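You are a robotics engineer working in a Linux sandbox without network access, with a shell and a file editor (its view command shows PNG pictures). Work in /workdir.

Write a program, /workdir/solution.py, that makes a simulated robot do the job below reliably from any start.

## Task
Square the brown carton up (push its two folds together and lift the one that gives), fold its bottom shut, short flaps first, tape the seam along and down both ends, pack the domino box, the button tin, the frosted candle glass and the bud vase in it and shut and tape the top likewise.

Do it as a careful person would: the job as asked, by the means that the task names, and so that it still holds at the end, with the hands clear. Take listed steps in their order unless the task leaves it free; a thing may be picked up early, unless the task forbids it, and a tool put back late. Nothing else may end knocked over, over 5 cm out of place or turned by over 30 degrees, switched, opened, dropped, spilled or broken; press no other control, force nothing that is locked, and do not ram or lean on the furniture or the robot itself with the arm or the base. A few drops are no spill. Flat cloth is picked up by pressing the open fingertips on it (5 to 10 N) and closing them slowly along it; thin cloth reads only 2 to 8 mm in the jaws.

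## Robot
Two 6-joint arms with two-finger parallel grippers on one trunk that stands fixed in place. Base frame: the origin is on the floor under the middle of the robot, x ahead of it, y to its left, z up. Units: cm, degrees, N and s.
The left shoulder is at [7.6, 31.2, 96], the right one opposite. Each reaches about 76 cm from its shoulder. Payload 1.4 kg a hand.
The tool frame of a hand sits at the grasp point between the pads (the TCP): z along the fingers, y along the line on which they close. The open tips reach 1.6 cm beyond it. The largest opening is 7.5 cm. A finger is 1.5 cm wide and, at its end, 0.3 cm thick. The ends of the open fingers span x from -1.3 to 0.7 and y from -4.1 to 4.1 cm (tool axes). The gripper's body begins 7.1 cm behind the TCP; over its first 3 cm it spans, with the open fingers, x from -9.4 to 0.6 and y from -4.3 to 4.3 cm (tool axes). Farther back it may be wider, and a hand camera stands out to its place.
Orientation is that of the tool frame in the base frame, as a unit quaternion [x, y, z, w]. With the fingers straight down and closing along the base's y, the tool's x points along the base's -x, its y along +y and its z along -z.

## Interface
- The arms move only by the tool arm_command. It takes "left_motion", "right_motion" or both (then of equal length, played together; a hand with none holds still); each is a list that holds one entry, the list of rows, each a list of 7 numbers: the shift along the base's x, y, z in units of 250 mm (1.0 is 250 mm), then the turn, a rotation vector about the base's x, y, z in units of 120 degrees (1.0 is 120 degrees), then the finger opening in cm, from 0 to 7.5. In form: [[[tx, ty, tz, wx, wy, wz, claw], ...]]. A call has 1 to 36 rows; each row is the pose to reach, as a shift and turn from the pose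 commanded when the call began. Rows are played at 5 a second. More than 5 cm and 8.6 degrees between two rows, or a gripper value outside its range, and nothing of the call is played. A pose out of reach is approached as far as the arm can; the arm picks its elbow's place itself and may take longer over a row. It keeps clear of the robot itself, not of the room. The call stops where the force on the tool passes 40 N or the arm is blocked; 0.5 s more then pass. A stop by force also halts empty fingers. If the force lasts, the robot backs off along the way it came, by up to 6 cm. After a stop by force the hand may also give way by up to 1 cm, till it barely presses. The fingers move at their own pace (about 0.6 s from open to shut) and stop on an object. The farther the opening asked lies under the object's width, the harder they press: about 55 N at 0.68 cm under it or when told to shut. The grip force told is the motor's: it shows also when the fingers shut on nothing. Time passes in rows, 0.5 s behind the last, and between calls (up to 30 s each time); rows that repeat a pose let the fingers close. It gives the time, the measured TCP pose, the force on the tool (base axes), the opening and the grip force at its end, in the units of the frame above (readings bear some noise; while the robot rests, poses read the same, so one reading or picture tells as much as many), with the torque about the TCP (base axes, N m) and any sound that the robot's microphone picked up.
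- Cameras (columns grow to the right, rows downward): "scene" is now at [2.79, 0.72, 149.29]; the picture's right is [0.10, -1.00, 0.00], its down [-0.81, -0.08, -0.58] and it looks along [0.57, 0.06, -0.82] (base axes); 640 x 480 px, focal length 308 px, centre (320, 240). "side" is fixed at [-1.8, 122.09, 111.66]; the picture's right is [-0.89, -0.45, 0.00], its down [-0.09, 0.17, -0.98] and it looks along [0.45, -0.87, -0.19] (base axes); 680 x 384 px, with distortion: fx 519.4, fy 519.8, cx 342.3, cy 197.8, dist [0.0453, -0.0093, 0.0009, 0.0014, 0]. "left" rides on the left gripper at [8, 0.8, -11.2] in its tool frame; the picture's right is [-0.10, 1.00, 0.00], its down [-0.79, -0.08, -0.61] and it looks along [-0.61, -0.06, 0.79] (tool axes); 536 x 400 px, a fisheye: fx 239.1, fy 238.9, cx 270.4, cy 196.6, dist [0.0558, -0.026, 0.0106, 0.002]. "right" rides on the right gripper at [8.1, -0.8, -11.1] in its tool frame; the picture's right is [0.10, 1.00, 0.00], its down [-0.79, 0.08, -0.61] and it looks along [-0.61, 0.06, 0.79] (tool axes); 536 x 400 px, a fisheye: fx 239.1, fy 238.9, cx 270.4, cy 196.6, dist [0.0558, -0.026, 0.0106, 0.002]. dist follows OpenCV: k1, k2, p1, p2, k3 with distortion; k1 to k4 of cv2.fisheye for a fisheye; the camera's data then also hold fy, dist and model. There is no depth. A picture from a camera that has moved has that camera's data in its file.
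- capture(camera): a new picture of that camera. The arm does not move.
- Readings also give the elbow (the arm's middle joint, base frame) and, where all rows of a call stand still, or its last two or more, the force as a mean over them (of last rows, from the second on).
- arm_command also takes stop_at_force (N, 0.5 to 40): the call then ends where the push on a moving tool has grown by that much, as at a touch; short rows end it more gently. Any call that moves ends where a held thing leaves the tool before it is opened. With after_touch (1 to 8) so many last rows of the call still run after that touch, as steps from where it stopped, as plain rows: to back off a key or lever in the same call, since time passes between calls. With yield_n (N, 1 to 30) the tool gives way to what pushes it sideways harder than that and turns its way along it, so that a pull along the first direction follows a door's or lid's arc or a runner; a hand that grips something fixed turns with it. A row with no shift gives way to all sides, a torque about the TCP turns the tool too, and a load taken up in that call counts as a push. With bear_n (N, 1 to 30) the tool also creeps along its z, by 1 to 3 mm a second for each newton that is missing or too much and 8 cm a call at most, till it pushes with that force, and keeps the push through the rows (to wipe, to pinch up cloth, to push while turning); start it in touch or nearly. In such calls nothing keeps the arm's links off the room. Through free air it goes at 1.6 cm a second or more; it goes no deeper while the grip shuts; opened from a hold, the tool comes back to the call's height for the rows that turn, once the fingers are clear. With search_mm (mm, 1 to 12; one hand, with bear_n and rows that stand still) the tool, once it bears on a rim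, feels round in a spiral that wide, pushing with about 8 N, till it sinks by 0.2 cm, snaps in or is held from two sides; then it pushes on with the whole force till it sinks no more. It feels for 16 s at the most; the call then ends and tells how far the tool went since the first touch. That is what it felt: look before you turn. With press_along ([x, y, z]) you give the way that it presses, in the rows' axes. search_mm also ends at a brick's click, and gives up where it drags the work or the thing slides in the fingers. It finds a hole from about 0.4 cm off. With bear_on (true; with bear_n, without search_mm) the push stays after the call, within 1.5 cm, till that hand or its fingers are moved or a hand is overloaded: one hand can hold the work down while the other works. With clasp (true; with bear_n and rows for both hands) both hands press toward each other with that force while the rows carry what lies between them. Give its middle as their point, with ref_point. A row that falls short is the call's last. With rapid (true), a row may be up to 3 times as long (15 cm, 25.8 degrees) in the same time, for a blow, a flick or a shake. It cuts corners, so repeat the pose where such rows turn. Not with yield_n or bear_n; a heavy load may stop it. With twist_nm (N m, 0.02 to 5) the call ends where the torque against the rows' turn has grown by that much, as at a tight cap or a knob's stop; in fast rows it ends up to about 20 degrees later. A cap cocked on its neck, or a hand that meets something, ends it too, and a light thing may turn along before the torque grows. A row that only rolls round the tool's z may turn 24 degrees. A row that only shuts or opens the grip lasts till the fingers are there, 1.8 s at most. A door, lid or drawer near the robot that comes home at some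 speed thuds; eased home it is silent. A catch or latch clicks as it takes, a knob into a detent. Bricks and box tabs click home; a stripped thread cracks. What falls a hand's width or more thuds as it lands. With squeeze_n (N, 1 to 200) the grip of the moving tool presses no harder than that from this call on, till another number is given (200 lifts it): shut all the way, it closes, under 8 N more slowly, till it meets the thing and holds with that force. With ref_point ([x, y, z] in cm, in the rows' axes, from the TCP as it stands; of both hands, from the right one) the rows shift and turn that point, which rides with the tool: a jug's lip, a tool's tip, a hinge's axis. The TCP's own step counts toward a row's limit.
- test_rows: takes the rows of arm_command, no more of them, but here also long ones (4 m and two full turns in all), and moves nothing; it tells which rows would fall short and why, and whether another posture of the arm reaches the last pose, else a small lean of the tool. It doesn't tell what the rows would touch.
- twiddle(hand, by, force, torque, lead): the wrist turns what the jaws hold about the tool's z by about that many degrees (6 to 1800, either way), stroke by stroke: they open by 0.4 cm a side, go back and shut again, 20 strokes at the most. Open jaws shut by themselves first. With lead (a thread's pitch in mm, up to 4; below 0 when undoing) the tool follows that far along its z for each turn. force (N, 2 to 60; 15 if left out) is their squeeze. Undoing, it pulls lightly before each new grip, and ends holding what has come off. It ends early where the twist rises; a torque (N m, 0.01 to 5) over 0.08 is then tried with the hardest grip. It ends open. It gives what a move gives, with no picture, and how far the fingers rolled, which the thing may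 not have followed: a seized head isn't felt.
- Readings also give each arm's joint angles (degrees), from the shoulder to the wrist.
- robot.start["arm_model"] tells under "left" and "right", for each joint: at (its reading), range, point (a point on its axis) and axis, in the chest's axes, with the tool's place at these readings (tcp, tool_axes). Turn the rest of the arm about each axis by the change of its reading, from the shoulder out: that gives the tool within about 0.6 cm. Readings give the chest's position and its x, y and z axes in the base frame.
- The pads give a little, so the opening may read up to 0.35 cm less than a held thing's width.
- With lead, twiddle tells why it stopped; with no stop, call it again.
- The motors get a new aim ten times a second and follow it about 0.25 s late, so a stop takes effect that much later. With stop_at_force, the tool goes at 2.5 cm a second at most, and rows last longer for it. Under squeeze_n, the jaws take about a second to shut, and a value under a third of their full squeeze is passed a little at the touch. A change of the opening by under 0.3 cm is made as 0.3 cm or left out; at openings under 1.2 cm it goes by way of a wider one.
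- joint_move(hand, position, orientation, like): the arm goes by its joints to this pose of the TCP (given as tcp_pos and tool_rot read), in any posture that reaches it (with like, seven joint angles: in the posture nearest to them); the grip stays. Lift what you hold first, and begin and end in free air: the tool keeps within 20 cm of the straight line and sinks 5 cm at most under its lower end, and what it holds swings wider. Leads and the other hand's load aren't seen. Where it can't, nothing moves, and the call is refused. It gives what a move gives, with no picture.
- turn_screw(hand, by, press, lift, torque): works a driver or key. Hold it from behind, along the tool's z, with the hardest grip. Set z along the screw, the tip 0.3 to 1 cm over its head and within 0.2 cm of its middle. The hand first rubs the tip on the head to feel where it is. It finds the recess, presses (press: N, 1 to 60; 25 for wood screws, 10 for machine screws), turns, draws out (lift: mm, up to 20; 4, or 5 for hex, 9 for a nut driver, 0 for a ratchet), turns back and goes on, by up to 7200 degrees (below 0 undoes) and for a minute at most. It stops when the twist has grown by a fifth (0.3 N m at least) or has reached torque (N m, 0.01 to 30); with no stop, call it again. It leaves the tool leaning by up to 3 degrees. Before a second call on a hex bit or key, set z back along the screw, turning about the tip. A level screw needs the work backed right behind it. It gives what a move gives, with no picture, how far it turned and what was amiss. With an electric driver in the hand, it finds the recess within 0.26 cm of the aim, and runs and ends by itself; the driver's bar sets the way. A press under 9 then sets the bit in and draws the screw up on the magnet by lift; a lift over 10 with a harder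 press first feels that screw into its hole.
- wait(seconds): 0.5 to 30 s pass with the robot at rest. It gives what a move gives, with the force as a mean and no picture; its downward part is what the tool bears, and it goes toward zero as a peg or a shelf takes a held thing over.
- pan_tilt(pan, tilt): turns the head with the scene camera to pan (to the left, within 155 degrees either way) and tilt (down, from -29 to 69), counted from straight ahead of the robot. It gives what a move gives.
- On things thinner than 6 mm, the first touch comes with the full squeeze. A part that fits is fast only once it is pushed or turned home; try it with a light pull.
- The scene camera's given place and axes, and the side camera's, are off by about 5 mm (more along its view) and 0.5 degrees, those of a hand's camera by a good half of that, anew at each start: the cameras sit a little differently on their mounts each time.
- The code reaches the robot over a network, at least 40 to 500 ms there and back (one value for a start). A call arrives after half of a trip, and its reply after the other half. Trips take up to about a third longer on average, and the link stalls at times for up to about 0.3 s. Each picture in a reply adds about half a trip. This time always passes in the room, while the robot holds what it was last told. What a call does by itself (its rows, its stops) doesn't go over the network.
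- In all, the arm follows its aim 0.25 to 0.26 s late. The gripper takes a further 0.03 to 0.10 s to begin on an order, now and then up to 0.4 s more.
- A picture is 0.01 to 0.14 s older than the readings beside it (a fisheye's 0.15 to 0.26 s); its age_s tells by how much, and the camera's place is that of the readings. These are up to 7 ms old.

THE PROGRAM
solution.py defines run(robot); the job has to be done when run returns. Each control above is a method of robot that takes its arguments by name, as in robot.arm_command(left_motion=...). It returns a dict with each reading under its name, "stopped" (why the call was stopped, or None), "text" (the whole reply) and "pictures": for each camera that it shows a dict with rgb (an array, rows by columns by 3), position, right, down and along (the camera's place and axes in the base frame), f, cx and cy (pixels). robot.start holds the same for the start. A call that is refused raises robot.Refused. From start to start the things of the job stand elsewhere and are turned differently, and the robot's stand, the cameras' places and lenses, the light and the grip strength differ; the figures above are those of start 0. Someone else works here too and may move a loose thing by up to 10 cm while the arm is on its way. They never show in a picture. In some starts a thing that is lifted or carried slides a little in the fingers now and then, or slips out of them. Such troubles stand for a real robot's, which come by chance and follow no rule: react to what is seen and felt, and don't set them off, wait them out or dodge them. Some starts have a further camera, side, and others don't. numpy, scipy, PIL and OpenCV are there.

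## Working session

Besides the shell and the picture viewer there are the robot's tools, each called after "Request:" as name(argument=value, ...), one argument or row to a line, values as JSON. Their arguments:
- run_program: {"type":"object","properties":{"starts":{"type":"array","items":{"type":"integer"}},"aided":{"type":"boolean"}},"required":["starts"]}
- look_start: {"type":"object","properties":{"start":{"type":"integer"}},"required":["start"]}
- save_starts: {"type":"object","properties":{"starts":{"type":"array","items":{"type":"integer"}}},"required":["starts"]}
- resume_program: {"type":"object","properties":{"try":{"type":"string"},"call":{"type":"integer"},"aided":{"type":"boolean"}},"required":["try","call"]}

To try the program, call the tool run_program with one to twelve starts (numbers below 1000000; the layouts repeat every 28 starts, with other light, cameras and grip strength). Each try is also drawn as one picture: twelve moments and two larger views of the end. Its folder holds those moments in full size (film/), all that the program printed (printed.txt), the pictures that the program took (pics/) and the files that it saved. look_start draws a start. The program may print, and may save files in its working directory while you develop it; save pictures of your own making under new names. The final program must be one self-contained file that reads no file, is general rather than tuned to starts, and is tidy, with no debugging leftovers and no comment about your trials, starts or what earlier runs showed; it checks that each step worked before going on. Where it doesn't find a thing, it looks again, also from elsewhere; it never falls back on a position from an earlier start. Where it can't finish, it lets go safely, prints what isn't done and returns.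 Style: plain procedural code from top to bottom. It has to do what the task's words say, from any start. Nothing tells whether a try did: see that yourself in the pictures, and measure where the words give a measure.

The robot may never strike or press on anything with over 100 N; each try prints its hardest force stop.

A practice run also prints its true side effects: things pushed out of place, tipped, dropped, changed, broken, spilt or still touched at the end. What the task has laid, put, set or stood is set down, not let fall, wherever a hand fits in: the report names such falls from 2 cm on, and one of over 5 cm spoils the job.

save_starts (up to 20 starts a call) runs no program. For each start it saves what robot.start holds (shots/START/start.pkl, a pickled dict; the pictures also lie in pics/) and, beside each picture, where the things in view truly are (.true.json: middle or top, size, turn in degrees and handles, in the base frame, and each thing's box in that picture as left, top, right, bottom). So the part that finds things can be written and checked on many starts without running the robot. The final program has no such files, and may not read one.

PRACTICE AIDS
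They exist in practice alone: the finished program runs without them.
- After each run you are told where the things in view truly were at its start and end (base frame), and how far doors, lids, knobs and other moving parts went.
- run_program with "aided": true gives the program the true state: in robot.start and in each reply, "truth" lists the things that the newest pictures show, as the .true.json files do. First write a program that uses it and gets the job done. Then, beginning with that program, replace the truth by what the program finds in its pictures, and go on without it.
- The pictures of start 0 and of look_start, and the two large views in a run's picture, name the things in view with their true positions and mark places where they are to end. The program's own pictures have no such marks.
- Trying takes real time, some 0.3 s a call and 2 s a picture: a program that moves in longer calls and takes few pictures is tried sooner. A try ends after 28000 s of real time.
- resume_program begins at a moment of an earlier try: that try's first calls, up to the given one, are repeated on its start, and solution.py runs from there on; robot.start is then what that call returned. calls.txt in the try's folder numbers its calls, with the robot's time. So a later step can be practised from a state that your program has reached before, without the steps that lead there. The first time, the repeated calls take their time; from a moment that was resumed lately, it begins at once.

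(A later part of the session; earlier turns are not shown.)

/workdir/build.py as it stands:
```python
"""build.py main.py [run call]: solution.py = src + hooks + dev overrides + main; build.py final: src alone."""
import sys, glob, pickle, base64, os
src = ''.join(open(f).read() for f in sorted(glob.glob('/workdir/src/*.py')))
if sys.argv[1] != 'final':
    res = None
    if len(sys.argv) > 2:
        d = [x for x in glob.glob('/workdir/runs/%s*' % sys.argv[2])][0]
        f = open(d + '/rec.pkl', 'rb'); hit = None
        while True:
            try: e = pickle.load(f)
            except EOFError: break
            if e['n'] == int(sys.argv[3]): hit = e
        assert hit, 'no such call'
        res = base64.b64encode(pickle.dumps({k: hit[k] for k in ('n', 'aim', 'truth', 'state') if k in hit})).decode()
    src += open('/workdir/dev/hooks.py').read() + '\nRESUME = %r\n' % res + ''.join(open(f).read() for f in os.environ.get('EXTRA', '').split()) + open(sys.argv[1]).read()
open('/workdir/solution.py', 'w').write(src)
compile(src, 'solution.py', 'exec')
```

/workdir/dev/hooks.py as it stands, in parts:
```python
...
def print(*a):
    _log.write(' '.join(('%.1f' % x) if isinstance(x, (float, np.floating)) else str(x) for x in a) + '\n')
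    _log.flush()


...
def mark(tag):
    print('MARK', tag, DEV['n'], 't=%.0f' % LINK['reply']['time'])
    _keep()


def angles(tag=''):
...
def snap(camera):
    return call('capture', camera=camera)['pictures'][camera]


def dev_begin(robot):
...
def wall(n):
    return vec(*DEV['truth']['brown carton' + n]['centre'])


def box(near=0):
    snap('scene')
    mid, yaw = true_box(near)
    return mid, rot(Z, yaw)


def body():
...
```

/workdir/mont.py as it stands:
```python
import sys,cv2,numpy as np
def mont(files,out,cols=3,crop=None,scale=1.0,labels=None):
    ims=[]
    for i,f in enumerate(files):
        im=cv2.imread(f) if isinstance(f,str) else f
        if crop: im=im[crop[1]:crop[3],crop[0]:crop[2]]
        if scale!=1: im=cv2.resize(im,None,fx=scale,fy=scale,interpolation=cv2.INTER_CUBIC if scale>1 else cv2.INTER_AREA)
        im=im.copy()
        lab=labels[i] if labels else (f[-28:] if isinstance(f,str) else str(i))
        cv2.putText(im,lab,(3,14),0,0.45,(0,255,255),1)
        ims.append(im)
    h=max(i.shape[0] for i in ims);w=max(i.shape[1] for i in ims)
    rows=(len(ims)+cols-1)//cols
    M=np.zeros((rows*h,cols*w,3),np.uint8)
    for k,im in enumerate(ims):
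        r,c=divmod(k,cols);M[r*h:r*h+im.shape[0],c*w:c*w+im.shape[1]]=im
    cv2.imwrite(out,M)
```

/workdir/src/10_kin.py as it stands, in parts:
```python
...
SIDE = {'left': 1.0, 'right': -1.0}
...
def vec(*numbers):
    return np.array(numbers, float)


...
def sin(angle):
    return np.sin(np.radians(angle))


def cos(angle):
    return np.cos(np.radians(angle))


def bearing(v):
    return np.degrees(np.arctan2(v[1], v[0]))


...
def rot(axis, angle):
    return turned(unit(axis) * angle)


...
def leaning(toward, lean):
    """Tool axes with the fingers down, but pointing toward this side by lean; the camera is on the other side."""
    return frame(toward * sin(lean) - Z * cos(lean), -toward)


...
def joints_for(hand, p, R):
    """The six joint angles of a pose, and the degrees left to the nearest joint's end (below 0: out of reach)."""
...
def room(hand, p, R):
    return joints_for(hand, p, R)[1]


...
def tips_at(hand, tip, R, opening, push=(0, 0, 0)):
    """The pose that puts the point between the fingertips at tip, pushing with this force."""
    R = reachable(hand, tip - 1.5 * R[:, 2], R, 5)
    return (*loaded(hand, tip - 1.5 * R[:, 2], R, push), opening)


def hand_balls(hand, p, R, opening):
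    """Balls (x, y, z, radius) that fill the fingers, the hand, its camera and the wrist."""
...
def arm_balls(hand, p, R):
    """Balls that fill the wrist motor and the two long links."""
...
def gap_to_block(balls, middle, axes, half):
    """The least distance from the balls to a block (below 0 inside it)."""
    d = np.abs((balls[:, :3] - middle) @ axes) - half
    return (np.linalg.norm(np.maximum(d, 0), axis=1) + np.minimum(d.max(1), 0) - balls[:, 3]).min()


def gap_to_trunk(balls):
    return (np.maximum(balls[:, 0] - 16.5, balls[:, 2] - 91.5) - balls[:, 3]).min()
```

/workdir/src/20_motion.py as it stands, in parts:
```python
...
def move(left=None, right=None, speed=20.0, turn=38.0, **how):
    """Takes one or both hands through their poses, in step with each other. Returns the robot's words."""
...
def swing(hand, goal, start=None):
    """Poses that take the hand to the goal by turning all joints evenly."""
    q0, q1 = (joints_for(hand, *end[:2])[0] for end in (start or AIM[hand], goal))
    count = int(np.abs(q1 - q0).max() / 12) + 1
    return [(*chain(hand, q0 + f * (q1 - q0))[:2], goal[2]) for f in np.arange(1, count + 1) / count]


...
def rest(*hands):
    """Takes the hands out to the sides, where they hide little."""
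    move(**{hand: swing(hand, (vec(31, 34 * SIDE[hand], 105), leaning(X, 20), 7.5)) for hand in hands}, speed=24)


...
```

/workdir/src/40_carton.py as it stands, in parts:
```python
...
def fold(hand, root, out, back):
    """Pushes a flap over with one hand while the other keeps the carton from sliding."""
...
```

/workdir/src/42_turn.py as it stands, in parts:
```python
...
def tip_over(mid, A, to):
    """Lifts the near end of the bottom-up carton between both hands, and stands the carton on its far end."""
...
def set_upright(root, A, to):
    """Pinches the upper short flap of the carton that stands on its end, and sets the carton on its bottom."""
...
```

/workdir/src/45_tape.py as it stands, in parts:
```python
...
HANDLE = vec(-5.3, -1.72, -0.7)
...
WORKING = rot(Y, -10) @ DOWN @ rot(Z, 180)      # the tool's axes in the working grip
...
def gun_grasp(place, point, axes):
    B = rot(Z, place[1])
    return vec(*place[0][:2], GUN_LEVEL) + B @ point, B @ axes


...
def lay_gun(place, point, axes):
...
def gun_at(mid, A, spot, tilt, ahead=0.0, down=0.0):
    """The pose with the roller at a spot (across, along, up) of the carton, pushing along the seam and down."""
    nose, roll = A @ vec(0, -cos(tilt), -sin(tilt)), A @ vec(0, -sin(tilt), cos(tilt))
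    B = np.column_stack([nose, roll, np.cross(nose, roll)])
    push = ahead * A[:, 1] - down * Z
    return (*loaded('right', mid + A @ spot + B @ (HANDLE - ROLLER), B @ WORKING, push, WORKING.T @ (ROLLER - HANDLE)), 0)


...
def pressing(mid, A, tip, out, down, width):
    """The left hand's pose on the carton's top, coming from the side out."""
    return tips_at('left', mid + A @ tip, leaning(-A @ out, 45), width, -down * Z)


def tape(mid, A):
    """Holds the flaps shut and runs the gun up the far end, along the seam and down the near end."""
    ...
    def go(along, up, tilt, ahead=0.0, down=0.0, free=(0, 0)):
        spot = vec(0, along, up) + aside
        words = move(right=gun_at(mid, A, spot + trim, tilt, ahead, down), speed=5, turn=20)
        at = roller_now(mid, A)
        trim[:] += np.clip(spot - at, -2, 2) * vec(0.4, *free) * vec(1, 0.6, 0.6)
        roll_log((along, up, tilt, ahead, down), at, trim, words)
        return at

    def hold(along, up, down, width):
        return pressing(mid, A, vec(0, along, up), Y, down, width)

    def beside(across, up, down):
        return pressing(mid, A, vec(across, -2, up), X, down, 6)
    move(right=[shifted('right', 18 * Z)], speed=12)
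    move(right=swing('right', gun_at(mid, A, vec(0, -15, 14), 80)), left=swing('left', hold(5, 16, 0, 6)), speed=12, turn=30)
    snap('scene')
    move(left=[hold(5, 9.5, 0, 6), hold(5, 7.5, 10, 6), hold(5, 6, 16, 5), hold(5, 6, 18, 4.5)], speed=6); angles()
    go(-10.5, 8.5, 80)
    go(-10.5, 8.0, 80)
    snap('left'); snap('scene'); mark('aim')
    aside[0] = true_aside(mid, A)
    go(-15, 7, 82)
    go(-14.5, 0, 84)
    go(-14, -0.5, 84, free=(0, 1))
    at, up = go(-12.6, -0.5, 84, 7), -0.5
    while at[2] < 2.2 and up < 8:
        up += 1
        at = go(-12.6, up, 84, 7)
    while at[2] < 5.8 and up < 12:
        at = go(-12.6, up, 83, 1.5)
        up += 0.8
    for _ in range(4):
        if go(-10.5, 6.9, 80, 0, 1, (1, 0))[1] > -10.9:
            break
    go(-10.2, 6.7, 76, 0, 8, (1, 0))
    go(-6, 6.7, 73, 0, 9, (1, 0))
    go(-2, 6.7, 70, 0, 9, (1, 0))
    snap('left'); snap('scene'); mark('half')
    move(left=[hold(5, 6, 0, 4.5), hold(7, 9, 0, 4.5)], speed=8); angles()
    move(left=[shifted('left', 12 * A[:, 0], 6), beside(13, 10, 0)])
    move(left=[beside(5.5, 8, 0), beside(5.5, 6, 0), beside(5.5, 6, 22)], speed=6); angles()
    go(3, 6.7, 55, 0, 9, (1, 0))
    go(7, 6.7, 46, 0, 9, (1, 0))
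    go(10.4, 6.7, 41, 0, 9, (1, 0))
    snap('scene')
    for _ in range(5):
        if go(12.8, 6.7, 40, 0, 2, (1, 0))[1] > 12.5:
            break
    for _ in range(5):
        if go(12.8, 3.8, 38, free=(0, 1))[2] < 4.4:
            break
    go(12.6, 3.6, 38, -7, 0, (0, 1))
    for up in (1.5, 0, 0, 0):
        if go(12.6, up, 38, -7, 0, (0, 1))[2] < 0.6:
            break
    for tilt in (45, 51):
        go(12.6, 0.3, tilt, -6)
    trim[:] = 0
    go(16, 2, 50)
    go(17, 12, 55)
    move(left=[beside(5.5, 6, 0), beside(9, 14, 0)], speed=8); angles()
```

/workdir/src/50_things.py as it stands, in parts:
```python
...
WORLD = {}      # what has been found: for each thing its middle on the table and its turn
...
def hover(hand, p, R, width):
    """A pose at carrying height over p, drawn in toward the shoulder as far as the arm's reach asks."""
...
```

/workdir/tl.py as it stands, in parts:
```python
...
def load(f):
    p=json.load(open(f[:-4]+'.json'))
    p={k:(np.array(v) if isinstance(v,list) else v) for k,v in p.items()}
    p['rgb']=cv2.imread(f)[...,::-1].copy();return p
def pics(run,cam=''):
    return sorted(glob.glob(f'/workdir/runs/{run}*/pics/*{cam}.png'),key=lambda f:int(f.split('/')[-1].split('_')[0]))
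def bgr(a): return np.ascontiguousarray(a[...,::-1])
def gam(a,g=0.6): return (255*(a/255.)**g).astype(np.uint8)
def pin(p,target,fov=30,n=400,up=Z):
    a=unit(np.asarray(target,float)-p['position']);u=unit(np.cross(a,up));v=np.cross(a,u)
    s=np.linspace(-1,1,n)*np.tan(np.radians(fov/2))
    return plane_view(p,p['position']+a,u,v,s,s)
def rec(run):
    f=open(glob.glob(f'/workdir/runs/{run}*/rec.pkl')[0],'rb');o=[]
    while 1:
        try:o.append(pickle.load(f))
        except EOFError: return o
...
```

View /workdir/v/a.png

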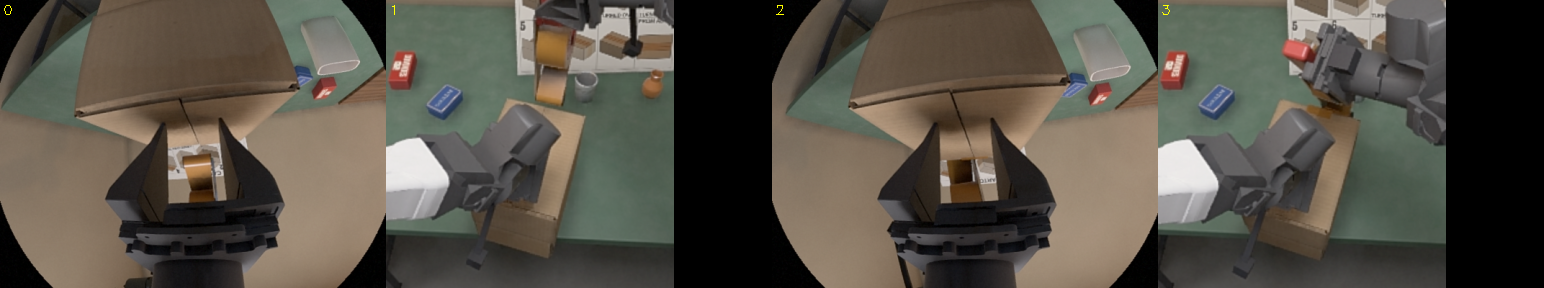

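```bash
cd /workdir; python - <<'E'
s=open('src/45_tape.py').read()
s=s.replace('''        if go(-10.5, 6.9, 80, 0, 1, (1, 0))[1] > -10.9:
            break
    go(-10.2, 6.7, 76, 0, 8, (1, 0))
''','''        if go(-9.6, 6.9, 80, 0, 0.5, (1, 0))[1] > -9.9:
            break
    go(-9.4, 6.7, 77, 0, 4, (1, 0))
    go(-9.2, 6.7, 75, 0, 8, (1, 0))
''')
open('src/45_tape.py','w').write(s)
E
cat > dev/main.py <<'E'
def run(robot):
    dev_begin(robot)
    tape(*box(78))
    mark('taped')
    move(right=swing('right', hover('right', *gun_grasp(WORLD['tape gun'], HANDLE, WORKING), 0)), speed=15, turn=35)
    lay_gun(WORLD['tape gun'], HANDLE, WORKING)
    rest('left', 'right')
    mid, A = box(78); mark('gun down')
    tip_over(mid, A, (44, -1))
    rest('left')
    snap('scene'); body(); mark('on end')
    m = (wall('') + wall(' back wall')) / 2
    A = rot(Z, bearing(wall(' back wall') - wall('')) - 90)
    set_upright(vec(*m[:2], 96.5) - 4.7 * A[:, 0], A, (43, -3.5))
    rest('right')
    box(); angles(); mark('upright')
E
python build.py dev/main.py 090 108
```

```text
(no output)
```

Request:
resume_program(
  try="090_start30",
  call=108,
  aided=true,
)

```text
start 30: the program crashed; ended at 243 s after 31 calls; force stops 0; side effects: sold carton front bottom is still touched; tape gun is still touched; picture: runs/091_start30/film.png
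truly, at the start (base frame, cm): brown carton middle [45.9, 0.6, 74.2], turned -94.0 degrees; domino box middle [76.9, 38.0, 75.7], turned -177.0 degrees; brown carton inside top [41.4, 0.9, 81.8], turned -94.0 degrees; button tin middle [66.2, 24.9, 75.7], turned 152.0 degrees; frosted candle glass middle [71.4, -9.8, 77.2], turned 155.0 degrees; bud vase middle [73.3, -26.9, 77.6], turned -66.0 degrees; brown carton back bottom flap middle [35.9, -13.7, 75.1], turned to 0.0 degrees (shut 90.0, open 0.0); brown carton front bottom flap middle [37.0, 1.2, 74.2], turned to 0.0 degrees (shut 90.0, open 0.0); brown carton left bottom flap middle [37.6, 4.7, 74.8], turned to 0.0 degrees (shut 90.0, open 0.0); short shaker middle [42.5, 40.0, 76.7], turned -101.0 degrees; brown carton back wall middle [44.7, -14.4, 75.1], turned to 178.0 degrees (shut 90.0, open 0.0); brown carton left wall middle [46.1, 4.1, 74.8], turned to 2.0 degrees (shut 90.0, open 0.0); tall shaker middle [46.5, 26.0, 78.7], turned -81.0 degrees; brown carton back top flap middle [53.6, -15.0, 75.1], turned to 0.0 degrees (shut 90.0, open 0.0); brown carton front top flap middle [54.7, -0.1, 74.2], turned to 0.0 degrees (shut 90.0, open 0.0); brown carton left top flap middle [54.6, 3.4, 74.8], turned to 0.0 degrees (shut 90.0, open 0.0)
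truly, at the end (base frame, cm): brown carton middle [39.5, -5.1, 86.6], turned -13.0 degrees; domino box middle [76.9, 38.0, 75.7], turned -177.0 degrees; brown carton inside top [41.2, 2.3, 91.1], turned -13.0 degrees; button tin middle [66.2, 24.9, 75.7], turned 152.0 degrees; frosted candle glass middle [71.4, -9.8, 77.2], turned 155.0 degrees; bud vase middle [73.3, -26.9, 77.6], turned -66.0 degrees; brown carton left bottom flap middle [34.2, 3.9, 91.3], turned to 90.0 degrees (shut 90.0, open 0.0); red tape gun middle [43.4, 1.2, 108.1], turned -13.0 degrees; brown carton left wall middle [30.5, 4.9, 86.6], turned to 88.9 degrees (shut 90.0, open 0.0); brown carton back bottom flap middle [42.4, 6.1, 91.7], turned to 90.1 degrees (shut 90.0, open 0.0); brown carton front bottom flap middle [40.4, -1.4, 91.7], turned to 90.3 degrees (shut 90.0, open 0.0); brown carton back wall middle [43.2, 9.8, 86.6], turned to 91.1 degrees (shut 90.0, open 0.0); brown carton right bottom flap middle [48.5, 0.7, 91.3], turned to 90.3 degrees (shut 90.0, open 0.0); brown carton left top flap middle [30.4, 4.9, 78.2], turned to -0.6 degrees (shut 90.0, open 0.0); brown carton back top flap middle [43.3, 9.9, 77.8], turned to -1.5 degrees (shut 90.0, open 0.0); brown carton front top flap middle [39.5, -4.9, 77.8], turned to 3.4 degrees (shut 90.0, open 0.0)
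truly, parts that move: brown carton back bottom flap turns from 90 (shut) to 0 (open) degrees: 0 at the start, -5.2 to 90.3 on the way, 90.1 at the end; brown carton front bottom flap turns from 90 (shut) to 0 (open) degrees: 0 at the start, -1.3 to 90.4 on the way, 90.3 at the end; brown carton left bottom flap turns from 90 (shut) to 0 (open) degrees: 0 at the start, 0 to 90 on the way, 90 at the end; brown carton back wall turns from 90 (shut) to 0 (open) degrees: 178 at the start, 89.9 to 178 on the way, 91.1 at the end; brown carton left wall turns from 90 (shut) to 0 (open) degrees: 2 at the start, 2 to 90.1 on the way, 88.9 at the end; brown carton back top flap turns from 90 (shut) to 0 (open) degrees: 0 at the start, -1.5 to 1.6 on the way, -1.5 at the end; brown carton front top flap turns from 90 (shut) to 0 (open) degrees: 0 at the start, -1.3 to 3.4 on the way, 3.4 at the end; brown carton left top flap turns from 90 (shut) to 0 (open) degrees: 0 at the start, -0.6 to 0 on the way, -0.6 at the end
Traceback (most recent call last):
  File "solution.py", line 901, in run
    tape(*box(78))
    ~~~~^^^^^^^^^^
  File "solution.py", line 646, in tape
    move(left=[hold(5, 6, 0, 4.5), hold(7, 9, 0, 4.5)], speed=8); angles()
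    ~~~~^^^^^^^^^^^^^^^^^^^^^^^^^^^^^^^^^^^^^^^^^^^^^^^^^^^^^^^^
  File "solution.py", line 805, in move
    return _move(*a, **kw)
  File "solution.py", line 264, in move
    raise Trouble('an arm was stopped on its way')
<run_path>.Trouble: an arm was stopped on its way
```

```bash
cd /workdir; ./lg 091 . 175 | sed -E 's/ top [-0-9 ]*\[/ [/' | grep -E "ROLL|wall" | tail -9; tail -1 runs/091*/log.txt | cut -c1-420; cat > /tmp/a.py <<'E'
from tl import *
fs=pics('091')[-2:]
fl=sorted(glob.glob('runs/091*/film/*'))
mont([bgr(gam(load(f)['rgb'],0.75)) if 'left' in f else bgr(gam(pin(load(f),(43,2,94),40,400),0.75)) for f in fs]+[cv2.resize(cv2.imread(fl[-1]),None,fx=0.8,fy=0.8)],'v/a.png',3,scale=0.9)
E
./py /tmp/a.py
```

```text
ROLL [-12.6 4.3 83 1.5 0 ] -> [0 -12 3.6] trim [0 0 -0.3] 
ROLL [-12.6 5.1 83 1.5 0 ] -> [0.2 -12 4.6] trim [-0.1 0 -0.3] 
ROLL [-12.6 5.9 83 1.5 0 ] -> [0.1 -12 5.6] trim [-0.1 0 -0.3] 
ROLL [-12.6 6.7 83 1.5 0 ] -> [-0.1 -11.8 6.1] trim [-0.1 0 -0.3] 
ROLL [-9.6 6.9 80 0 0.5] -> [0.5 -9.6 7.2] trim [-0.3 0 -0.3] 
ROLL [-9.4 6.7 77 0 4 ] -> [0 -9.4 7 ] trim [-0.3 0 -0.3] ['rip']
ROLL [-9.2 6.7 75 0 8 ] -> [-0.2 -9.1 6.8] trim [-0.2 0 -0.3] 
ROLL [-6 6.7 73 0 9 ] -> [-0.2 -6.6 6.8] trim [-0.1 0.3 -0.3] ['rip']
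ROLL [-2 6.7 70 0 9 ] -> [-0.2 -1.9 6.8] trim [0 0.3 -0.3] ['rip']
#139 t=243 | L [34.5  4.4 93.3] e[ 0.9 -0.  -3.3] r[1. 2. 0.] F[-13.   7.  20.] g4.49  ['left hand out of reach, approached as far as the arm can: row 7 (row 7: the arm would meet the other arm; short by 1.2 cm and 2.0 degrees)']
```

View /workdir/v/a.png

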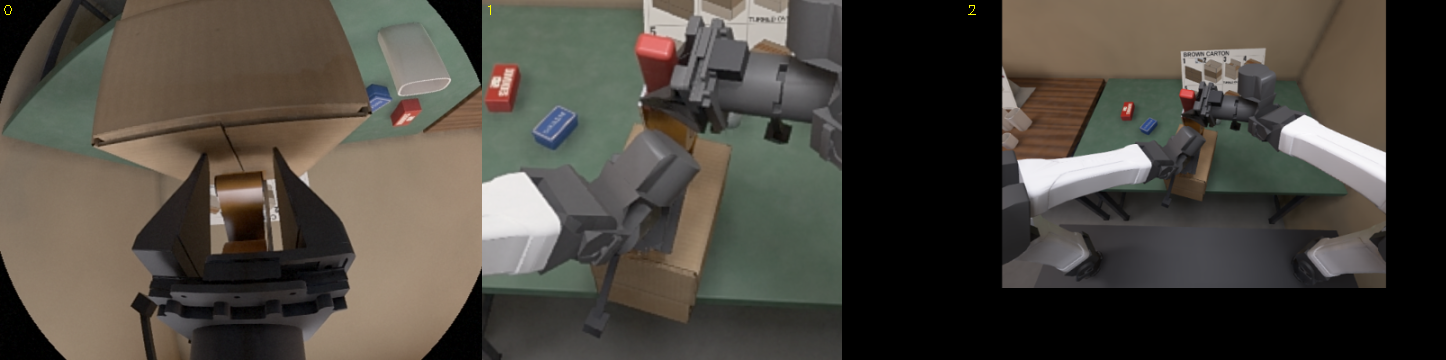

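```bash
cd /workdir; cat > ns.py <<'E'
"""offline namespace with the current src"""
import glob,json,pickle
exec(''.join(open(f).read() for f in sorted(glob.glob('/workdir/src/*.py'))))
from tl import load,pics,bgr,gam,pin,rec,truth,flat_of,mont
np.set_printoptions(suppress=True,linewidth=200,precision=2)
def rpose(r,h): return vec(*r[h+'_tcp_pos']),Rotation.from_quat(r[h+'_tool_rot']).as_matrix()
E
cat > /tmp/a.py <<'E'
from ns import *
def gap(P):
    B=[np.vstack([hand_balls(h,*P[h][:2],4),arm_balls(h,*P[h][:2])]) for h in SIDE]
    D=np.linalg.norm(B[0][:,None,:3]-B[1][None,:,:3],axis=2)-B[0][:,None,3]-B[1][None,:,3]
    i,j=np.unravel_index(D.argmin(),D.shape)
    return round(D.min(),1),len(B[0])-i,len(B[1])-j
for run,ns_ in (('089',(68,69,70)),('090',(135,138)),('091',(135,136,139)),('070',range(120,150))):
    for e in rec(run):
        if e['n'] in ns_:
            r=e['r']; g=gap({h:rpose(r,h) for h in SIDE}); a=gap(e['aim'])
            if run!='070' or g[0]<9 or a[0]<9: print(run,e['n'],'measured',g,'aim',a,'reach' in r['text'])
E
./py /tmp/a.py
```

```text
089 68 measured (np.float64(3.3), np.int64(15), np.int64(54)) aim (np.float64(2.9), np.int64(15), np.int64(60)) False
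089 69 measured (np.float64(1.9), np.int64(15), np.int64(54)) aim (np.float64(0.7), np.int64(15), np.int64(60)) False
089 70 measured (np.float64(1.5), np.int64(15), np.int64(54)) aim (np.float64(0.9), np.int64(15), np.int64(54)) True
090 135 measured (np.float64(0.7), np.int64(15), np.int64(49)) aim (np.float64(-3.3), np.int64(15), np.int64(84)) False
090 138 measured (np.float64(0.4), np.int64(15), np.int64(49)) aim (np.float64(-3.9), np.int64(15), np.int64(49)) True
091 135 measured (np.float64(4.9), np.int64(15), np.int64(70)) aim (np.float64(4.4), np.int64(15), np.int64(86)) False
091 136 measured (np.float64(-0.3), np.int64(15), np.int64(72)) aim (np.float64(-1.0), np.int64(15), np.int64(94)) False
091 139 measured (np.float64(-0.5), np.int64(15), np.int64(70)) aim (np.float64(-2.7), np.int64(15), np.int64(60)) True
070 126 measured (np.float64(8.3), np.int64(15), np.int64(68)) aim (np.float64(10.3), np.int64(15), np.int64(86)) False
070 127 measured (np.float64(0.3), np.int64(15), np.int64(70)) aim (np.float64(2.4), np.int64(15), np.int64(96)) False
070 128 measured (np.float64(0.3), np.int64(15), np.int64(70)) aim (np.float64(2.4), np.int64(15), np.int64(96)) False
070 129 measured (np.float64(0.4), np.int64(15), np.int64(64)) aim (np.float64(-0.6), np.int64(15), np.int64(60)) False
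070 131 measured (np.float64(6.5), np.int64(58), np.int64(114)) aim (np.float64(8.9), np.int64(14), np.int64(111)) False
```

```bash
cd /workdir; cat >> ns.py <<'E'
def gun_balls(p,R):
    pts=[(4.2+2.3*cos(a),0.9+2.3*sin(a),0,2.9) for a in range(0,360,45)]+[(u,-1.72,-0.7,1.8) for u in (-13.5,-11,-8,-5,-2)]
    pts+=[(14.1,-5.1,w,1.3) for w in (-1.7,0,1.7)]+[(12.9,-2.6,w,0.8) for w in (-1.7,1.7)]+[(10,-3,w,1.5) for w in (-1.7,1.5)]
    b=np.array(pts); b[:,:3]=p+(b[:,:3]-HANDLE)@(R@WORKING.T).T
    return b
def balls(h,P): return np.vstack([hand_balls(h,*P[:2],P[2]),arm_balls(h,*P[:2])])
def bgap(a,b): return float((np.linalg.norm(a[:,None,:3]-b[None,:,:3],axis=2)-a[:,None,3]-b[None,:,3]).min())
E
cat > /tmp/a.py <<'E'
from ns import *
for name,mid,yaw in (('bot',vec(42,2.5,86.6),77),('top',vec(42,2.5,79.2),77)):
    A=rot(Z,yaw)
    R=[]
    for al,t in ((-9,75),(-6,73),(-3,72)):
        for dn in (0,9):
            P=gun_at(mid,A,vec(0,al,6.7),t,0,dn); R+=[balls('right',P),gun_balls(*P[:2])]
    R=np.vstack(R)
    for along in (5,7):
      for lean in (45,55):
        for yw in (0,-20,-35):
            out=rot(Z,yw)@Y
            Ps=[tips_at('left',mid+A@vec(0,along,u),leaning(-A@out,lean),5,-d*Z) for u,d in ((6,0),(6,18),(8,0))]
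            L=[balls('left',P) for P in Ps]
            print(name,along,lean,yw,'gap',[round(bgap(l,R),1) for l in L],'trunk',round(min(gap_to_trunk(hand_balls('left',*P)) for P in Ps),1),'room',round(min(room('left',*P[:2]) for P in Ps)),'box',round(gap_to_block(hand_balls('left',*Ps[0])[-12:],mid,A,vec(7.7,11.4,5.5)),1), joints_for('left',*Ps[0][:2])[0].round(0))
E
./py /tmp/a.py
```

```text
bot 5 45 0 gap [-0.2, 2.6, -0.4] trunk 0.3 room 52 box 6.4 [ 48.   4. 118.  18. 114.  26.]
bot 5 45 -20 gap [1.7, 2.5, 1.3] trunk 1.1 room 47 box 6.4 [ 43.   1. 123.  12.  97.   7.]
bot 5 45 -35 gap [0.8, 2.0, 0.5] trunk 3.6 room 47 box 5.3 [ 38.   1. 123.  12.  83.  -7.]
bot 5 55 0 gap [1.5, 5.8, 1.4] trunk -1.9 room 41 box 5.3 [ 51.   0. 129.   2. 120.  24.]
bot 5 55 -20 gap [2.5, 6.2, 2.4] trunk -0.5 room 35 box 5.2 [ 43.  -4. 135.  -5.  99.   6.]
bot 5 55 -35 gap [2.6, 5.9, 2.1] trunk 1.8 room 35 box 4.5 [ 37.  -4. 135.  -5.  81.  -6.]
bot 7 45 0 gap [1.7, 4.0, 1.5] trunk 0.5 room 49 box 6.7 [ 50.   1. 122.  19. 115.  28.]
bot 7 45 -20 gap [2.8, 4.5, 2.4] trunk 0.7 room 43 box 6.4 [ 44.  -3. 127.  12.  98.   8.]
bot 7 45 -35 gap [1.9, 3.8, 1.5] trunk 1.7 room 43 box 6.4 [ 40.  -3. 127.  12.  84.  -6.]
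bot 7 55 0 gap [3.5, 7.4, 3.4] trunk -2.8 room 38 box 6.0 [ 53.  -3. 132.   4. 122.  26.]
bot 7 55 -20 gap [4.5, 8.2, 4.2] trunk -2.2 room 32 box 5.4 [ 46.  -8. 138.  -5. 100.   7.]
bot 7 55 -35 gap [3.8, 7.5, 3.4] trunk 0.0 room 31 box 5.2 [ 39.  -8. 138.  -5.  82.  -5.]
top 5 45 0 gap [-0.3, 3.4, -0.7] trunk -1.3 room 43 box 6.4 [ 48.  12. 128.   1. 114.  26.]
top 5 45 -20 gap [1.1, 2.9, 1.0] trunk 0.4 room 38 box 6.4 [ 43.   9. 133.  -7.  97.   7.]
top 5 45 -35 gap [0.5, 2.7, 0.9] trunk 2.9 room 38 box 5.3 [ 38.   9. 133.  -7.  83.  -7.]
top 5 55 0 gap [1.2, 6.3, 1.1] trunk -2.4 room 33 box 5.3 [ 51.  11. 138. -17. 120.  24.]
top 5 55 -20 gap [2.2, 6.6, 2.0] trunk -1.1 room 27 box 5.2 [ 43.   8. 144. -26.  99.   6.]
top 5 55 -35 gap [2.8, 6.4, 2.4] trunk 1.2 room 27 box 4.5 [ 37.   8. 144. -26.  81.  -6.]
top 7 45 0 gap [1.4, 4.6, 1.1] trunk -3.0 room 39 box 6.7 [ 50.   9. 132.   1. 115.  28.]
top 7 45 -20 gap [2.9, 4.9, 2.5] trunk -1.3 room 34 box 6.4 [ 44.   6. 137.  -7.  98.   8.]
top 7 45 -35 gap [2.0, 4.4, 1.6] trunk 1.1 room 33 box 6.4 [ 40.   6. 137.  -7.  84.  -6.]
top 7 55 0 gap [3.1, 7.9, 3.0] trunk -4.0 room 30 box 6.0 [ 53.   8. 141. -16. 122.  26.]
top 7 55 -20 gap [4.1, 8.5, 3.9] trunk -2.7 room 23 box 5.4 [ 46.   5. 147. -26. 100.   7.]
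top 7 55 -35 gap [3.8, 8.0, 3.4] trunk -0.6 room 23 box 5.2 [ 39.   4. 148. -27.  82.  -5.]
```

```bash
cd /workdir; python - <<'E'
s=open('src/45_tape.py').read()
s=s.replace('''    return tips_at('left', mid + A @ tip, leaning(-A @ out, 45), width, -down * Z)''','''    return tips_at('left', mid + A @ tip, leaning(-A @ out, 47), width, -down * Z)''')
s=s.replace("vec(0, along, up), Y, down, width)","vec(0, along, up), rot(Z, -24) @ Y, down, width)")
s=s.replace("hold(5, 16, 0, 6)","hold(6, 16, 0, 7.5)")
s=s.replace("[hold(5, 9.5, 0, 6), hold(5, 7.5, 10, 6), hold(5, 6, 16, 5), hold(5, 6, 18, 4.5)]","[hold(6, 9.5, 0, 7.5), hold(6, 7.5, 10, 7.5), hold(6, 6, 16, 6), hold(6, 6, 18, 5.5)]")
s=s.replace("go(-2, 6.7, 70, 0, 9, (1, 0))","go(-3, 6.7, 72, 0, 9, (1, 0))")
s=s.replace("[hold(5, 6, 0, 4.5), hold(7, 9, 0, 4.5)]","[hold(7, 6, 0, 5.5), hold(8, 8.5, 0, 5.5)]")
open('src/45_tape.py','w').write(s)
E
cat > /tmp/a.py <<'E'
from ns import *
for name,mid,yaw in (('bot',vec(42.5,2.5,86.6),77),('top',vec(42.5,2.5,79.2),77)):
    A=rot(Z,yaw)
    R=[]
    for al,u,t,h,dn in ((-3,6.7,72,0,9),(3,6.7,55,0,9),(7,6.7,46,0,9),(10.4,6.7,41,0,9),(12.8,6.7,40,0,0),(12.6,3,38,-7,0),(12.6,0,38,-7,0),(12.6,0,51,0,0),(16,2,50,0,0),(17,12,55,0,0)):
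        P=gun_at(mid,A,vec(0,al,u),t,0,0); Q=gun_at(mid,A,vec(0,al,u),t,h,dn)
        L=[pressing(mid,A,vec(a,-2,u2),X,d,6) for a,u2,d in ((13,10,0),(5.5,8,0),(5.5,6,0),(5.5,6,22))]
        print(name,al,u,t,'arm',[round(bgap(balls('left',l),balls('right',Q)),1) for l in L],'gun',[round(bgap(balls('left',l),gun_balls(*P[:2])),1) for l in L[:3]],'trunk',round(gap_to_trunk(hand_balls('right',*Q)),1),'room',round(room('right',*Q[:2])))
E
./py /tmp/a.py; python build.py dev/main.py 090 108
```

```text
bot -3 6.7 72 arm [11.0, 3.5, 3.5, 8.5] gun [8.6, 1.4, 1.5] trunk 18.4 room 46
bot 3 6.7 55 arm [16.1, 11.8, 11.4, 11.7] gun [8.5, 1.3, 1.3] trunk 10.5 room 46
bot 7 6.7 46 arm [18.8, 16.4, 16.4, 15.8] gun [9.4, 3.4, 3.4] trunk 5.8 room 37
bot 10.4 6.7 41 arm [17.5, 15.8, 15.8, 15.2] gun [11.3, 6.9, 6.9] trunk 5.9 room 33
bot 12.8 6.7 40 arm [13.5, 11.3, 11.3, 10.9] gun [12.9, 9.2, 9.2] trunk 11.6 room 36
bot 12.6 3 38 arm [16.2, 14.0, 14.0, 13.2] gun [12.7, 10.1, 9.7] trunk 8.8 room 28
bot 12.6 0 38 arm [16.7, 15.0, 15.0, 14.0] gun [12.6, 10.6, 10.3] trunk 5.8 room 24
bot 12.6 0 51 arm [15.4, 13.2, 13.2, 12.2] gun [13.0, 8.2, 8.0] trunk 6.1 room 30
bot 16 2 50 arm [13.7, 11.7, 11.7, 11.1] gun [12.8, 10.8, 10.8] trunk 8.0 room 33
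bot 17 12 55 arm [13.5, 10.7, 10.7, 11.1] gun [13.3, 10.2, 10.1] trunk 18.4 room 57
top -3 6.7 72 arm [11.7, 4.0, 4.0, 8.9] gun [8.8, 1.4, 1.5] trunk 17.2 room 46
top 3 6.7 55 arm [17.6, 12.4, 11.9, 11.5] gun [8.8, 1.3, 1.3] trunk 5.6 room 33
top 7 6.7 46 arm [20.0, 17.7, 17.3, 15.7] gun [10.1, 3.4, 3.4] trunk 2.2 room 25
top 10.4 6.7 41 arm [18.8, 17.4, 17.3, 16.9] gun [12.2, 6.9, 6.9] trunk 1.2 room 22
top 12.8 6.7 40 arm [14.2, 12.7, 12.6, 12.0] gun [12.8, 9.2, 9.2] trunk 4.2 room 24
top 12.6 3 38 arm [17.3, 16.0, 15.9, 15.1] gun [12.5, 10.1, 9.7] trunk 2.4 room 19
top 12.6 0 38 arm [17.8, 16.7, 16.7, 16.3] gun [12.7, 10.6, 10.3] trunk -0.6 room 17
top 12.6 0 51 arm [16.7, 15.5, 15.3, 14.4] gun [13.3, 8.2, 8.0] trunk 3.0 room 20
top 16 2 50 arm [14.6, 13.6, 13.4, 12.7] gun [12.7, 11.0, 10.8] trunk 0.6 room 22
top 17 12 55 arm [13.4, 11.1, 11.0, 10.8] gun [13.2, 10.7, 10.7] trunk 11.0 room 40
```

```bash
cd /workdir; sed -i 's/beside(5.5, /beside(6, /g; s/(1.5, 0, 0, 0):/(1.5, 0.2, 0.2, 0.2):/; s/if go(12.6, up, 38, -7, 0, (0, 1))\[2\] < 0.6/if go(12.6, up, 41, -7, 0, (0, 1))[2] < 0.7/; s/for tilt in (45, 51)/for tilt in (46, 51)/' src/45_tape.py; python build.py dev/main.py 090 108
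```

```text
(no output)
```

Request:
resume_program(
  try="090_start30",
  call=108,
  aided=true,
)

```text
start 30: the program ran to its end; ended at 345 s after 79 calls; force stops 0; side effects: none; picture: runs/092_start30/film.png
truly, at the start (base frame, cm): brown carton middle [45.9, 0.6, 74.2], turned -94.0 degrees; domino box middle [76.9, 38.0, 75.7], turned -177.0 degrees; brown carton inside top [41.4, 0.9, 81.8], turned -94.0 degrees; button tin middle [66.2, 24.9, 75.7], turned 152.0 degrees; frosted candle glass middle [71.4, -9.8, 77.2], turned 155.0 degrees; bud vase middle [73.3, -26.9, 77.6], turned -66.0 degrees; brown carton back bottom flap middle [35.9, -13.7, 75.1], turned to 0.0 degrees (shut 90.0, open 0.0); brown carton front bottom flap middle [37.0, 1.2, 74.2], turned to 0.0 degrees (shut 90.0, open 0.0); brown carton left bottom flap middle [37.6, 4.7, 74.8], turned to 0.0 degrees (shut 90.0, open 0.0); short shaker middle [42.5, 40.0, 76.7], turned -101.0 degrees; brown carton back wall middle [44.7, -14.4, 75.1], turned to 178.0 degrees (shut 90.0, open 0.0); brown carton left wall middle [46.1, 4.1, 74.8], turned to 2.0 degrees (shut 90.0, open 0.0); tall shaker middle [46.5, 26.0, 78.7], turned -81.0 degrees; brown carton back top flap middle [53.6, -15.0, 75.1], turned to 0.0 degrees (shut 90.0, open 0.0); brown carton front top flap middle [54.7, -0.1, 74.2], turned to 0.0 degrees (shut 90.0, open 0.0); brown carton left top flap middle [54.6, 3.4, 74.8], turned to 0.0 degrees (shut 90.0, open 0.0)
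truly, at the end (base frame, cm): brown carton middle [34.9, -4.1, 79.2], turned 91.0 degrees; domino box middle [76.9, 38.0, 75.7], turned -177.0 degrees; button tin middle [66.2, 24.9, 75.7], turned 152.0 degrees; frosted candle glass middle [71.4, -9.8, 77.2], turned 155.0 degrees; bud vase middle [73.3, -26.9, 77.6], turned -66.0 degrees; brown carton left top flap middle [42.7, -15.2, 87.7], turned to -0.7 degrees (shut 90.0, open 0.0); short shaker middle [42.5, 40.0, 76.7], turned -101.0 degrees; tall shaker middle [46.5, 26.0, 78.7], turned -81.0 degrees; brown carton left wall middle [42.7, -15.2, 79.2], turned to 89.5 degrees (shut 90.0, open 0.0); brown carton right top flap middle [42.5, 7.1, 87.7], turned to 1.3 degrees (shut 90.0, open 0.0); brown carton front top flap middle [35.0, -4.1, 88.1], turned to 0.8 degrees (shut 90.0, open 0.0); red tape gun middle [52.4, -44.1, 76.9], turned 50.0 degrees; brown carton right wall middle [42.5, 7.2, 79.2], turned to 89.5 degrees (shut 90.0, open 0.0); brown carton back top flap middle [50.2, -3.9, 88.1], turned to 0.5 degrees (shut 90.0, open 0.0); brown carton left bottom flap middle [42.6, -11.4, 74.6], turned to 89.9 degrees (shut 90.0, open 0.0); brown carton front bottom flap middle [38.7, -4.1, 74.2], turned to 90.2 degrees (shut 90.0, open 0.0)
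truly, parts that move: brown carton back bottom flap turns from 90 (shut) to 0 (open) degrees: 0 at the start, 0 to 90.3 on the way, 90.2 at the end; brown carton front bottom flap turns from 90 (shut) to 0 (open) degrees: 0 at the start, 0 to 90.3 on the way, 90.2 at the end; brown carton left bottom flap turns from 90 (shut) to 0 (open) degrees: 0 at the start, 0 to 90 on the way, 89.9 at the end; brown carton back wall turns from 90 (shut) to 0 (open) degrees: 178 at the start, 90.4 to 178 on the way, 90.5 at the end; brown carton left wall turns from 90 (shut) to 0 (open) degrees: 2 at the start, 2 to 89.6 on the way, 89.5 at the end; brown carton back top flap turns from 90 (shut) to 0 (open) degrees: 0 at the start, -0.6 to 0.5 on the way, 0.5 at the end; brown carton front top flap turns from 90 (shut) to 0 (open) degrees: 0 at the start, 0 to 3 on the way, 0.8 at the end; brown carton left top flap turns from 90 (shut) to 0 (open) degrees: 0 at the start, -5.6 to 1.2 on the way, -0.7 at the end
```

```bash
cd /workdir; ./lg 092 . 175 | sed -E 's/ top [-0-9 ]*\[/ [/' | grep -E "ROLL|wall|body|MARK|reach|gun c|heard: [^r]" | tail -n +17 | cut -c1-140
```

```text
ROLL [-12.6 6.7 83 1.5 0 ] -> [0.1 -11.9 5.9] trim [-0.2 0 -0.5] 
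ROLL [-9.6 6.9 80 0 0.5] -> [0.4 -9.6 7.1] trim [-0.4 0 -0.5] ['rip']
ROLL [-9.4 6.7 77 0 4 ] -> [-0.1 -9.6 6.9] trim [-0.3 0.1 -0.5] 
ROLL [-9.2 6.7 75 0 8 ] -> [-0.3 -9.2 6.7] trim [-0.2 0.2 -0.5] 
ROLL [-6 6.7 73 0 9 ] -> [-0.1 -6.7 6.7] trim [-0.2 0.6 -0.5] ['rip']
ROLL [-3 6.7 72 0 9 ] -> [-0.2 -3.2 6.8] trim [-0.1 0.7 -0.5] ['rip']
MARK half 138 t=241
 wall 89.6 bot 90 90 90 90 [41.4 2.5 86.6] 76.1
 wall 89.6 bot 90 90 90 90 [41.4 2.5 86.6] 76.1
ROLL [3 6.7 55 0 9 ] -> [-0.2 3.3 6.7] trim [0 0.5 -0.5] ['rip, rip']
ROLL [7 6.7 46 0 9 ] -> [-0.4 7 6.6] trim [0.1 0.5 -0.5] ['rip']
ROLL [10.4 6.7 41 0 9 ] -> [-0.3 10 6.4] trim [0.3 0.7 -0.5] ['rip']
ROLL [12.8 6.7 40 0 2 ] -> [-0.1 14 5.5] trim [0.3 0 -0.5] ['rip']
ROLL [12.8 3.8 38 0 0 ] -> [0.6 13.4 3.1] trim [0.1 0 -0.1] 
ROLL [12.6 3.6 38 -7 0 ] -> [0.8 12.8 4.4] trim [-0.3 0 -0.6] ['rip']
ROLL [12.6 1.5 41 -7 0 ] -> [0.1 12 2.1] trim [-0.3 0 -1 ] ['rip']
ROLL [12.6 0.2 41 -7 0 ] -> [-0.1 12 0.2] trim [-0.2 0 -0.9] ['rip']
ROLL [12.6 0.3 46 -6 0 ] -> [0.2 12 0.6] trim [-0.3 0 -0.9] 
#152 t=266 | R [20.1 8.4 104.1] e[-2.9 1.7 0.6] F[8 2 -1] g2.18 ['heard: snap']
ROLL [12.6 0.3 51 -6 0 ] -> [0.2 11.8 0.7] trim [-0.4 0 -0.9] ['snap']
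ROLL [16 2 50 0 0] -> [0.9 15.9 3.3] trim [-0.4 0 0 ] 
ROLL [17 12 55 0 0] -> [0.9 16.9 13.6] trim [-0.7 0 0 ] 
 wall 89.6 bot 90 90 90 90 [42.1 2 86.6] 78.8
MARK taped 155 t=274
 red tape gun c=[52.7, -44.0, 77.8] y=49.0 t=1
 red tape gun c=[52.4, -44.1, 76.9] y=50.0 t=0
MARK gun down 164 t=298
 body [47 0.1 87 ] long [1.0, -0.08, 0.0] across [0.08, 1.0, 0.03]
 body [46.8 0.1 89.5] long [0.94, -0.04, -0.34] across [0.05, 1.0, 0.0]
 body [46.1 0.1 90.6] long [0.73, -0.0, -0.68] across [0.03, 1.0, 0.01]
 body [44.7 -0.1 90.4] long [0.45, 0.04, -0.89] across [0.01, 1.0, 0.05]
 body [43.6 -0.3 89.2] long [0.11, 0.05, -0.99] across [0.03, 1.0, 0.06]
 body [45.3 -1.2 87 ] long [0.16, -0.0, -0.99] across [0.04, 1.0, -0.01]
 body [43.8 -1.1 85.3] long [0.0, 0.01, -1.0] across [0.05, 1.0, 0.01]
 body [43.8 -1 85.3] long [-0.0, 0.0, -1.0] across [0.06, 1.0, 0.01]
 body [43.8 -1 85.3] long [-0.0, 0.0, -1.0] across [0.06, 1.0, 0.01]
MARK on end 176 t=320
 body [43.8 -1 85.3] long [0.0, 0.01, -1.0] across [0.06, 1.0, 0.01]
 body [43.6 -0.9 85.6] long [-0.03, -0.0, -1.0] across [0.05, 1.0, -0.01]
 body [39.5 -1.1 89.1] long [-0.35, 0.0, -0.94] across [0.05, 1.0, -0.03]
 body [36.2 -3.6 89.8] long [-0.59, 0.57, -0.57] across [0.71, 0.7, -0.05]
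 body [41.5 -5.1 84.1] long [-0.02, 1.0, -0.07] across [1.0, 0.03, -0.07]
 body [42.6 -4 79.5] long [-0.01, 1.0, -0.0] across [1.0, 0.01, -0.03]
 body [42.6 -4 79.2] long [-0.01, 1.0, 0.0] across [1.0, 0.01, 0.0]
 wall 89.5 bot 90 - 90 - [42.6 -4 79.2] 0.7
MARK upright 187 t=345
```

```bash
cd /workdir
cat > /tmp/a.py <<'E'
from tl import *
fs=pics('092','scene')
print([f.split('/')[-1] for f in fs[-7:]])
mont([bgr(gam(pin(load(f),(43,0,87),34,370),0.8)) for f in fs[-4:]],'v/a.png',4)
E
./py /tmp/a.py; ./lg 092 "MARK taped" 150 | grep "^#" | head -14
```

```text
['148_scene.png', '153_scene.png', '174_scene.png', '182_scene.png', '203_scene.png', '216_scene.png', '228_scene.png']
#156 t=282 | R [51.2 -43.2 99.7] e[2.1 5.7 1.7] F[-2 -3 1] g2.18 
#157 t=283 | R [49.4 -49 98.7] e[0.3 -0.1 0.7] F[0 0 -2] g2.18 
#158 t=286 | R [50.6 -49.2 79.6] e[0.6 0.2 0.7] F[0 -1 -2] g2.18 
#159 t=287 | R [50.8 -49.3 76.8] e[0.8 0 0.9] F[0 0 -2] g2.18 
#160 t=288 | R [50.5 -49.4 75.9] e[0.4 -0.1 0 ] F[-1 0 1] g2.18 
#161 t=290 | R [50.5 -49.5 76 ] e[0.4 -0.2 0.1] F[-1 0 0] g6.46 
#162 t=293 | R [49.3 -49.1 97.7] e[0.2 -0.2 -0.3] F[0 0 1] g6.46 
#163 t=298 | L [31 34 105.2] e[0 0 0.1] F[0 0 -1] g7.48 | R [30.9 -33.8 105.4] e[-0.1 0.2 0.4] F[1 0 -3] g7.48 
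#165 t=302 | L [34.1 10.9 101.5] e[-0.1 -0.1 0.2] F[0 -1 -1] g5.95 | R [32.4 -8.6 101.8] e[-0.2 0 0.4] F[2 3 -2] g6.02 
#166 t=303 | L [32.1 10.7 85.5] e[-1.3 0.6 -2.5] F[0 0 4] g5.95 | R [31.1 -7.9 85.7] e[-0.8 -0.4 -2.3] F[-5 -5 8] g6.02 
#167 t=306 | L [36.5 7.3 88.3] e[0.7 1 -0.3] F[1 -4 -1] g5.98 | R [35.4 -5.2 87.9] e[0.4 -1.1 -1.2] F[-2 1 2] g6.05 
#168 t=308 | L [36.9 7.2 93.7] e[1 1.2 -0.2] F[-1 -5 -1] g5.98 | R [36 -5.4 93.8] e[0.9 -1.3 -0.7] F[-3 3 1] g6.05 
#169 t=309 | L [38.4 6.8 98.3] e[1 1.3 -0.5] F[-1 -4 0] g5.98 | R [37.3 -5.8 98.5] e[0.6 -1.3 -0.8] F[0 4 0] g6.09 
#170 t=311 | L [39.8 6.4 100.5] e[0.6 1.2 -1 ] F[-1 -3 1] g5.98 | R [39 -6.3 100.3] e[0.5 -1.3 -1.6] F[-2 2 2] g6.09 
```

View /workdir/v/a.png

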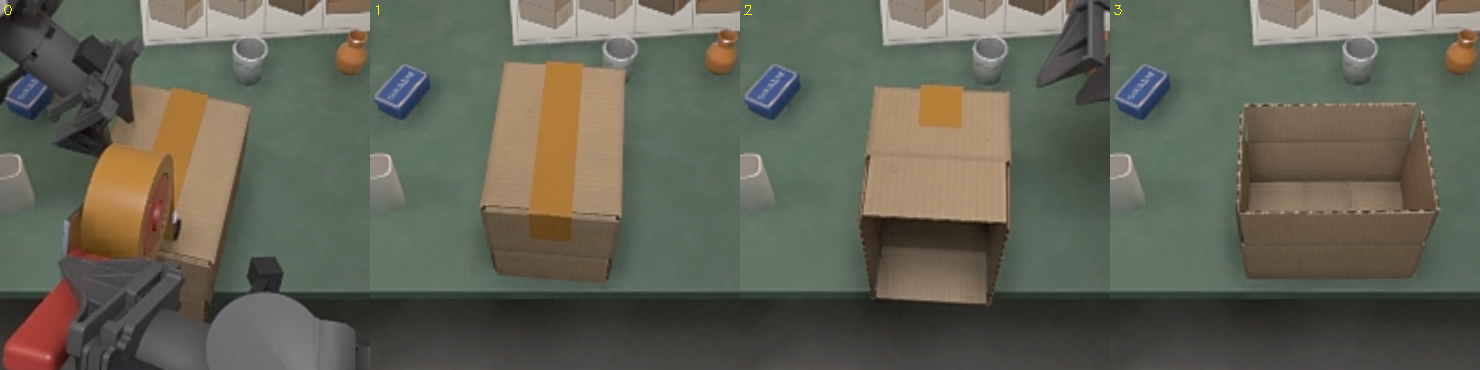

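```bash
cd /workdir; cat lay.py | head -40; ./py lay.py; ls -t v | head -3
```

```text
from tl import *
ims=[]
for s in range(28):
    T=truth(s); im=np.full((260,420,3),255,np.uint8)
    P=lambda p:(int(200-p[1]*3),int(290-p[0]*3))
    def rect(c,yaw,a,b,col,t=-1):
        R=rot(Z,yaw); pts=np.array([P(np.array(c)+R@vec(x,y,0)) for x,y in ((a[0],b[0]),(a[1],b[0]),(a[1],b[1]),(a[0],b[1]))])
        cv2.fillPoly(im,[pts],col) if t<0 else cv2.polylines(im,[pts],True,col,t)
    rect(*flat_of(s),(-11,26),(-12.5,12.5),(120,170,210))
    for n,t in T.items():
        col={'domino box':(0,0,220),'button tin':(220,0,0),'frosted candle glass':(130,130,130),'bud vase':(0,140,255),'red tape gun':(200,0,200)}.get(n,(0,160,0))
        if 'carton' in n: continue
        sz=t['size']; rect(t['centre'],t.get('yaw',0),(-sz[0]/2,sz[0]/2),(-sz[1]/2,sz[1]/2),col,-1 if col!=(0,160,0) else 1)
    for y in (30,-30): cv2.circle(im,P((6,y)),180,(200,200,200),1)
    cv2.line(im,P((45,-3)),P((45,3)),(0,0,0));cv2.line(im,P((42,0)),P((48,0)),(0,0,0))
    cv2.putText(im,str(s),(5,20),0,0.7,(0,0,0),2); cv2.rectangle(im,(0,0),(419,259),(0,0,0))
    ims.append(im)
cv2.imwrite('v/a.png',np.vstack([np.hstack(ims[i*4:i*4+4]) for i in range(7)]))
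a.png
b.png
m1.png
```

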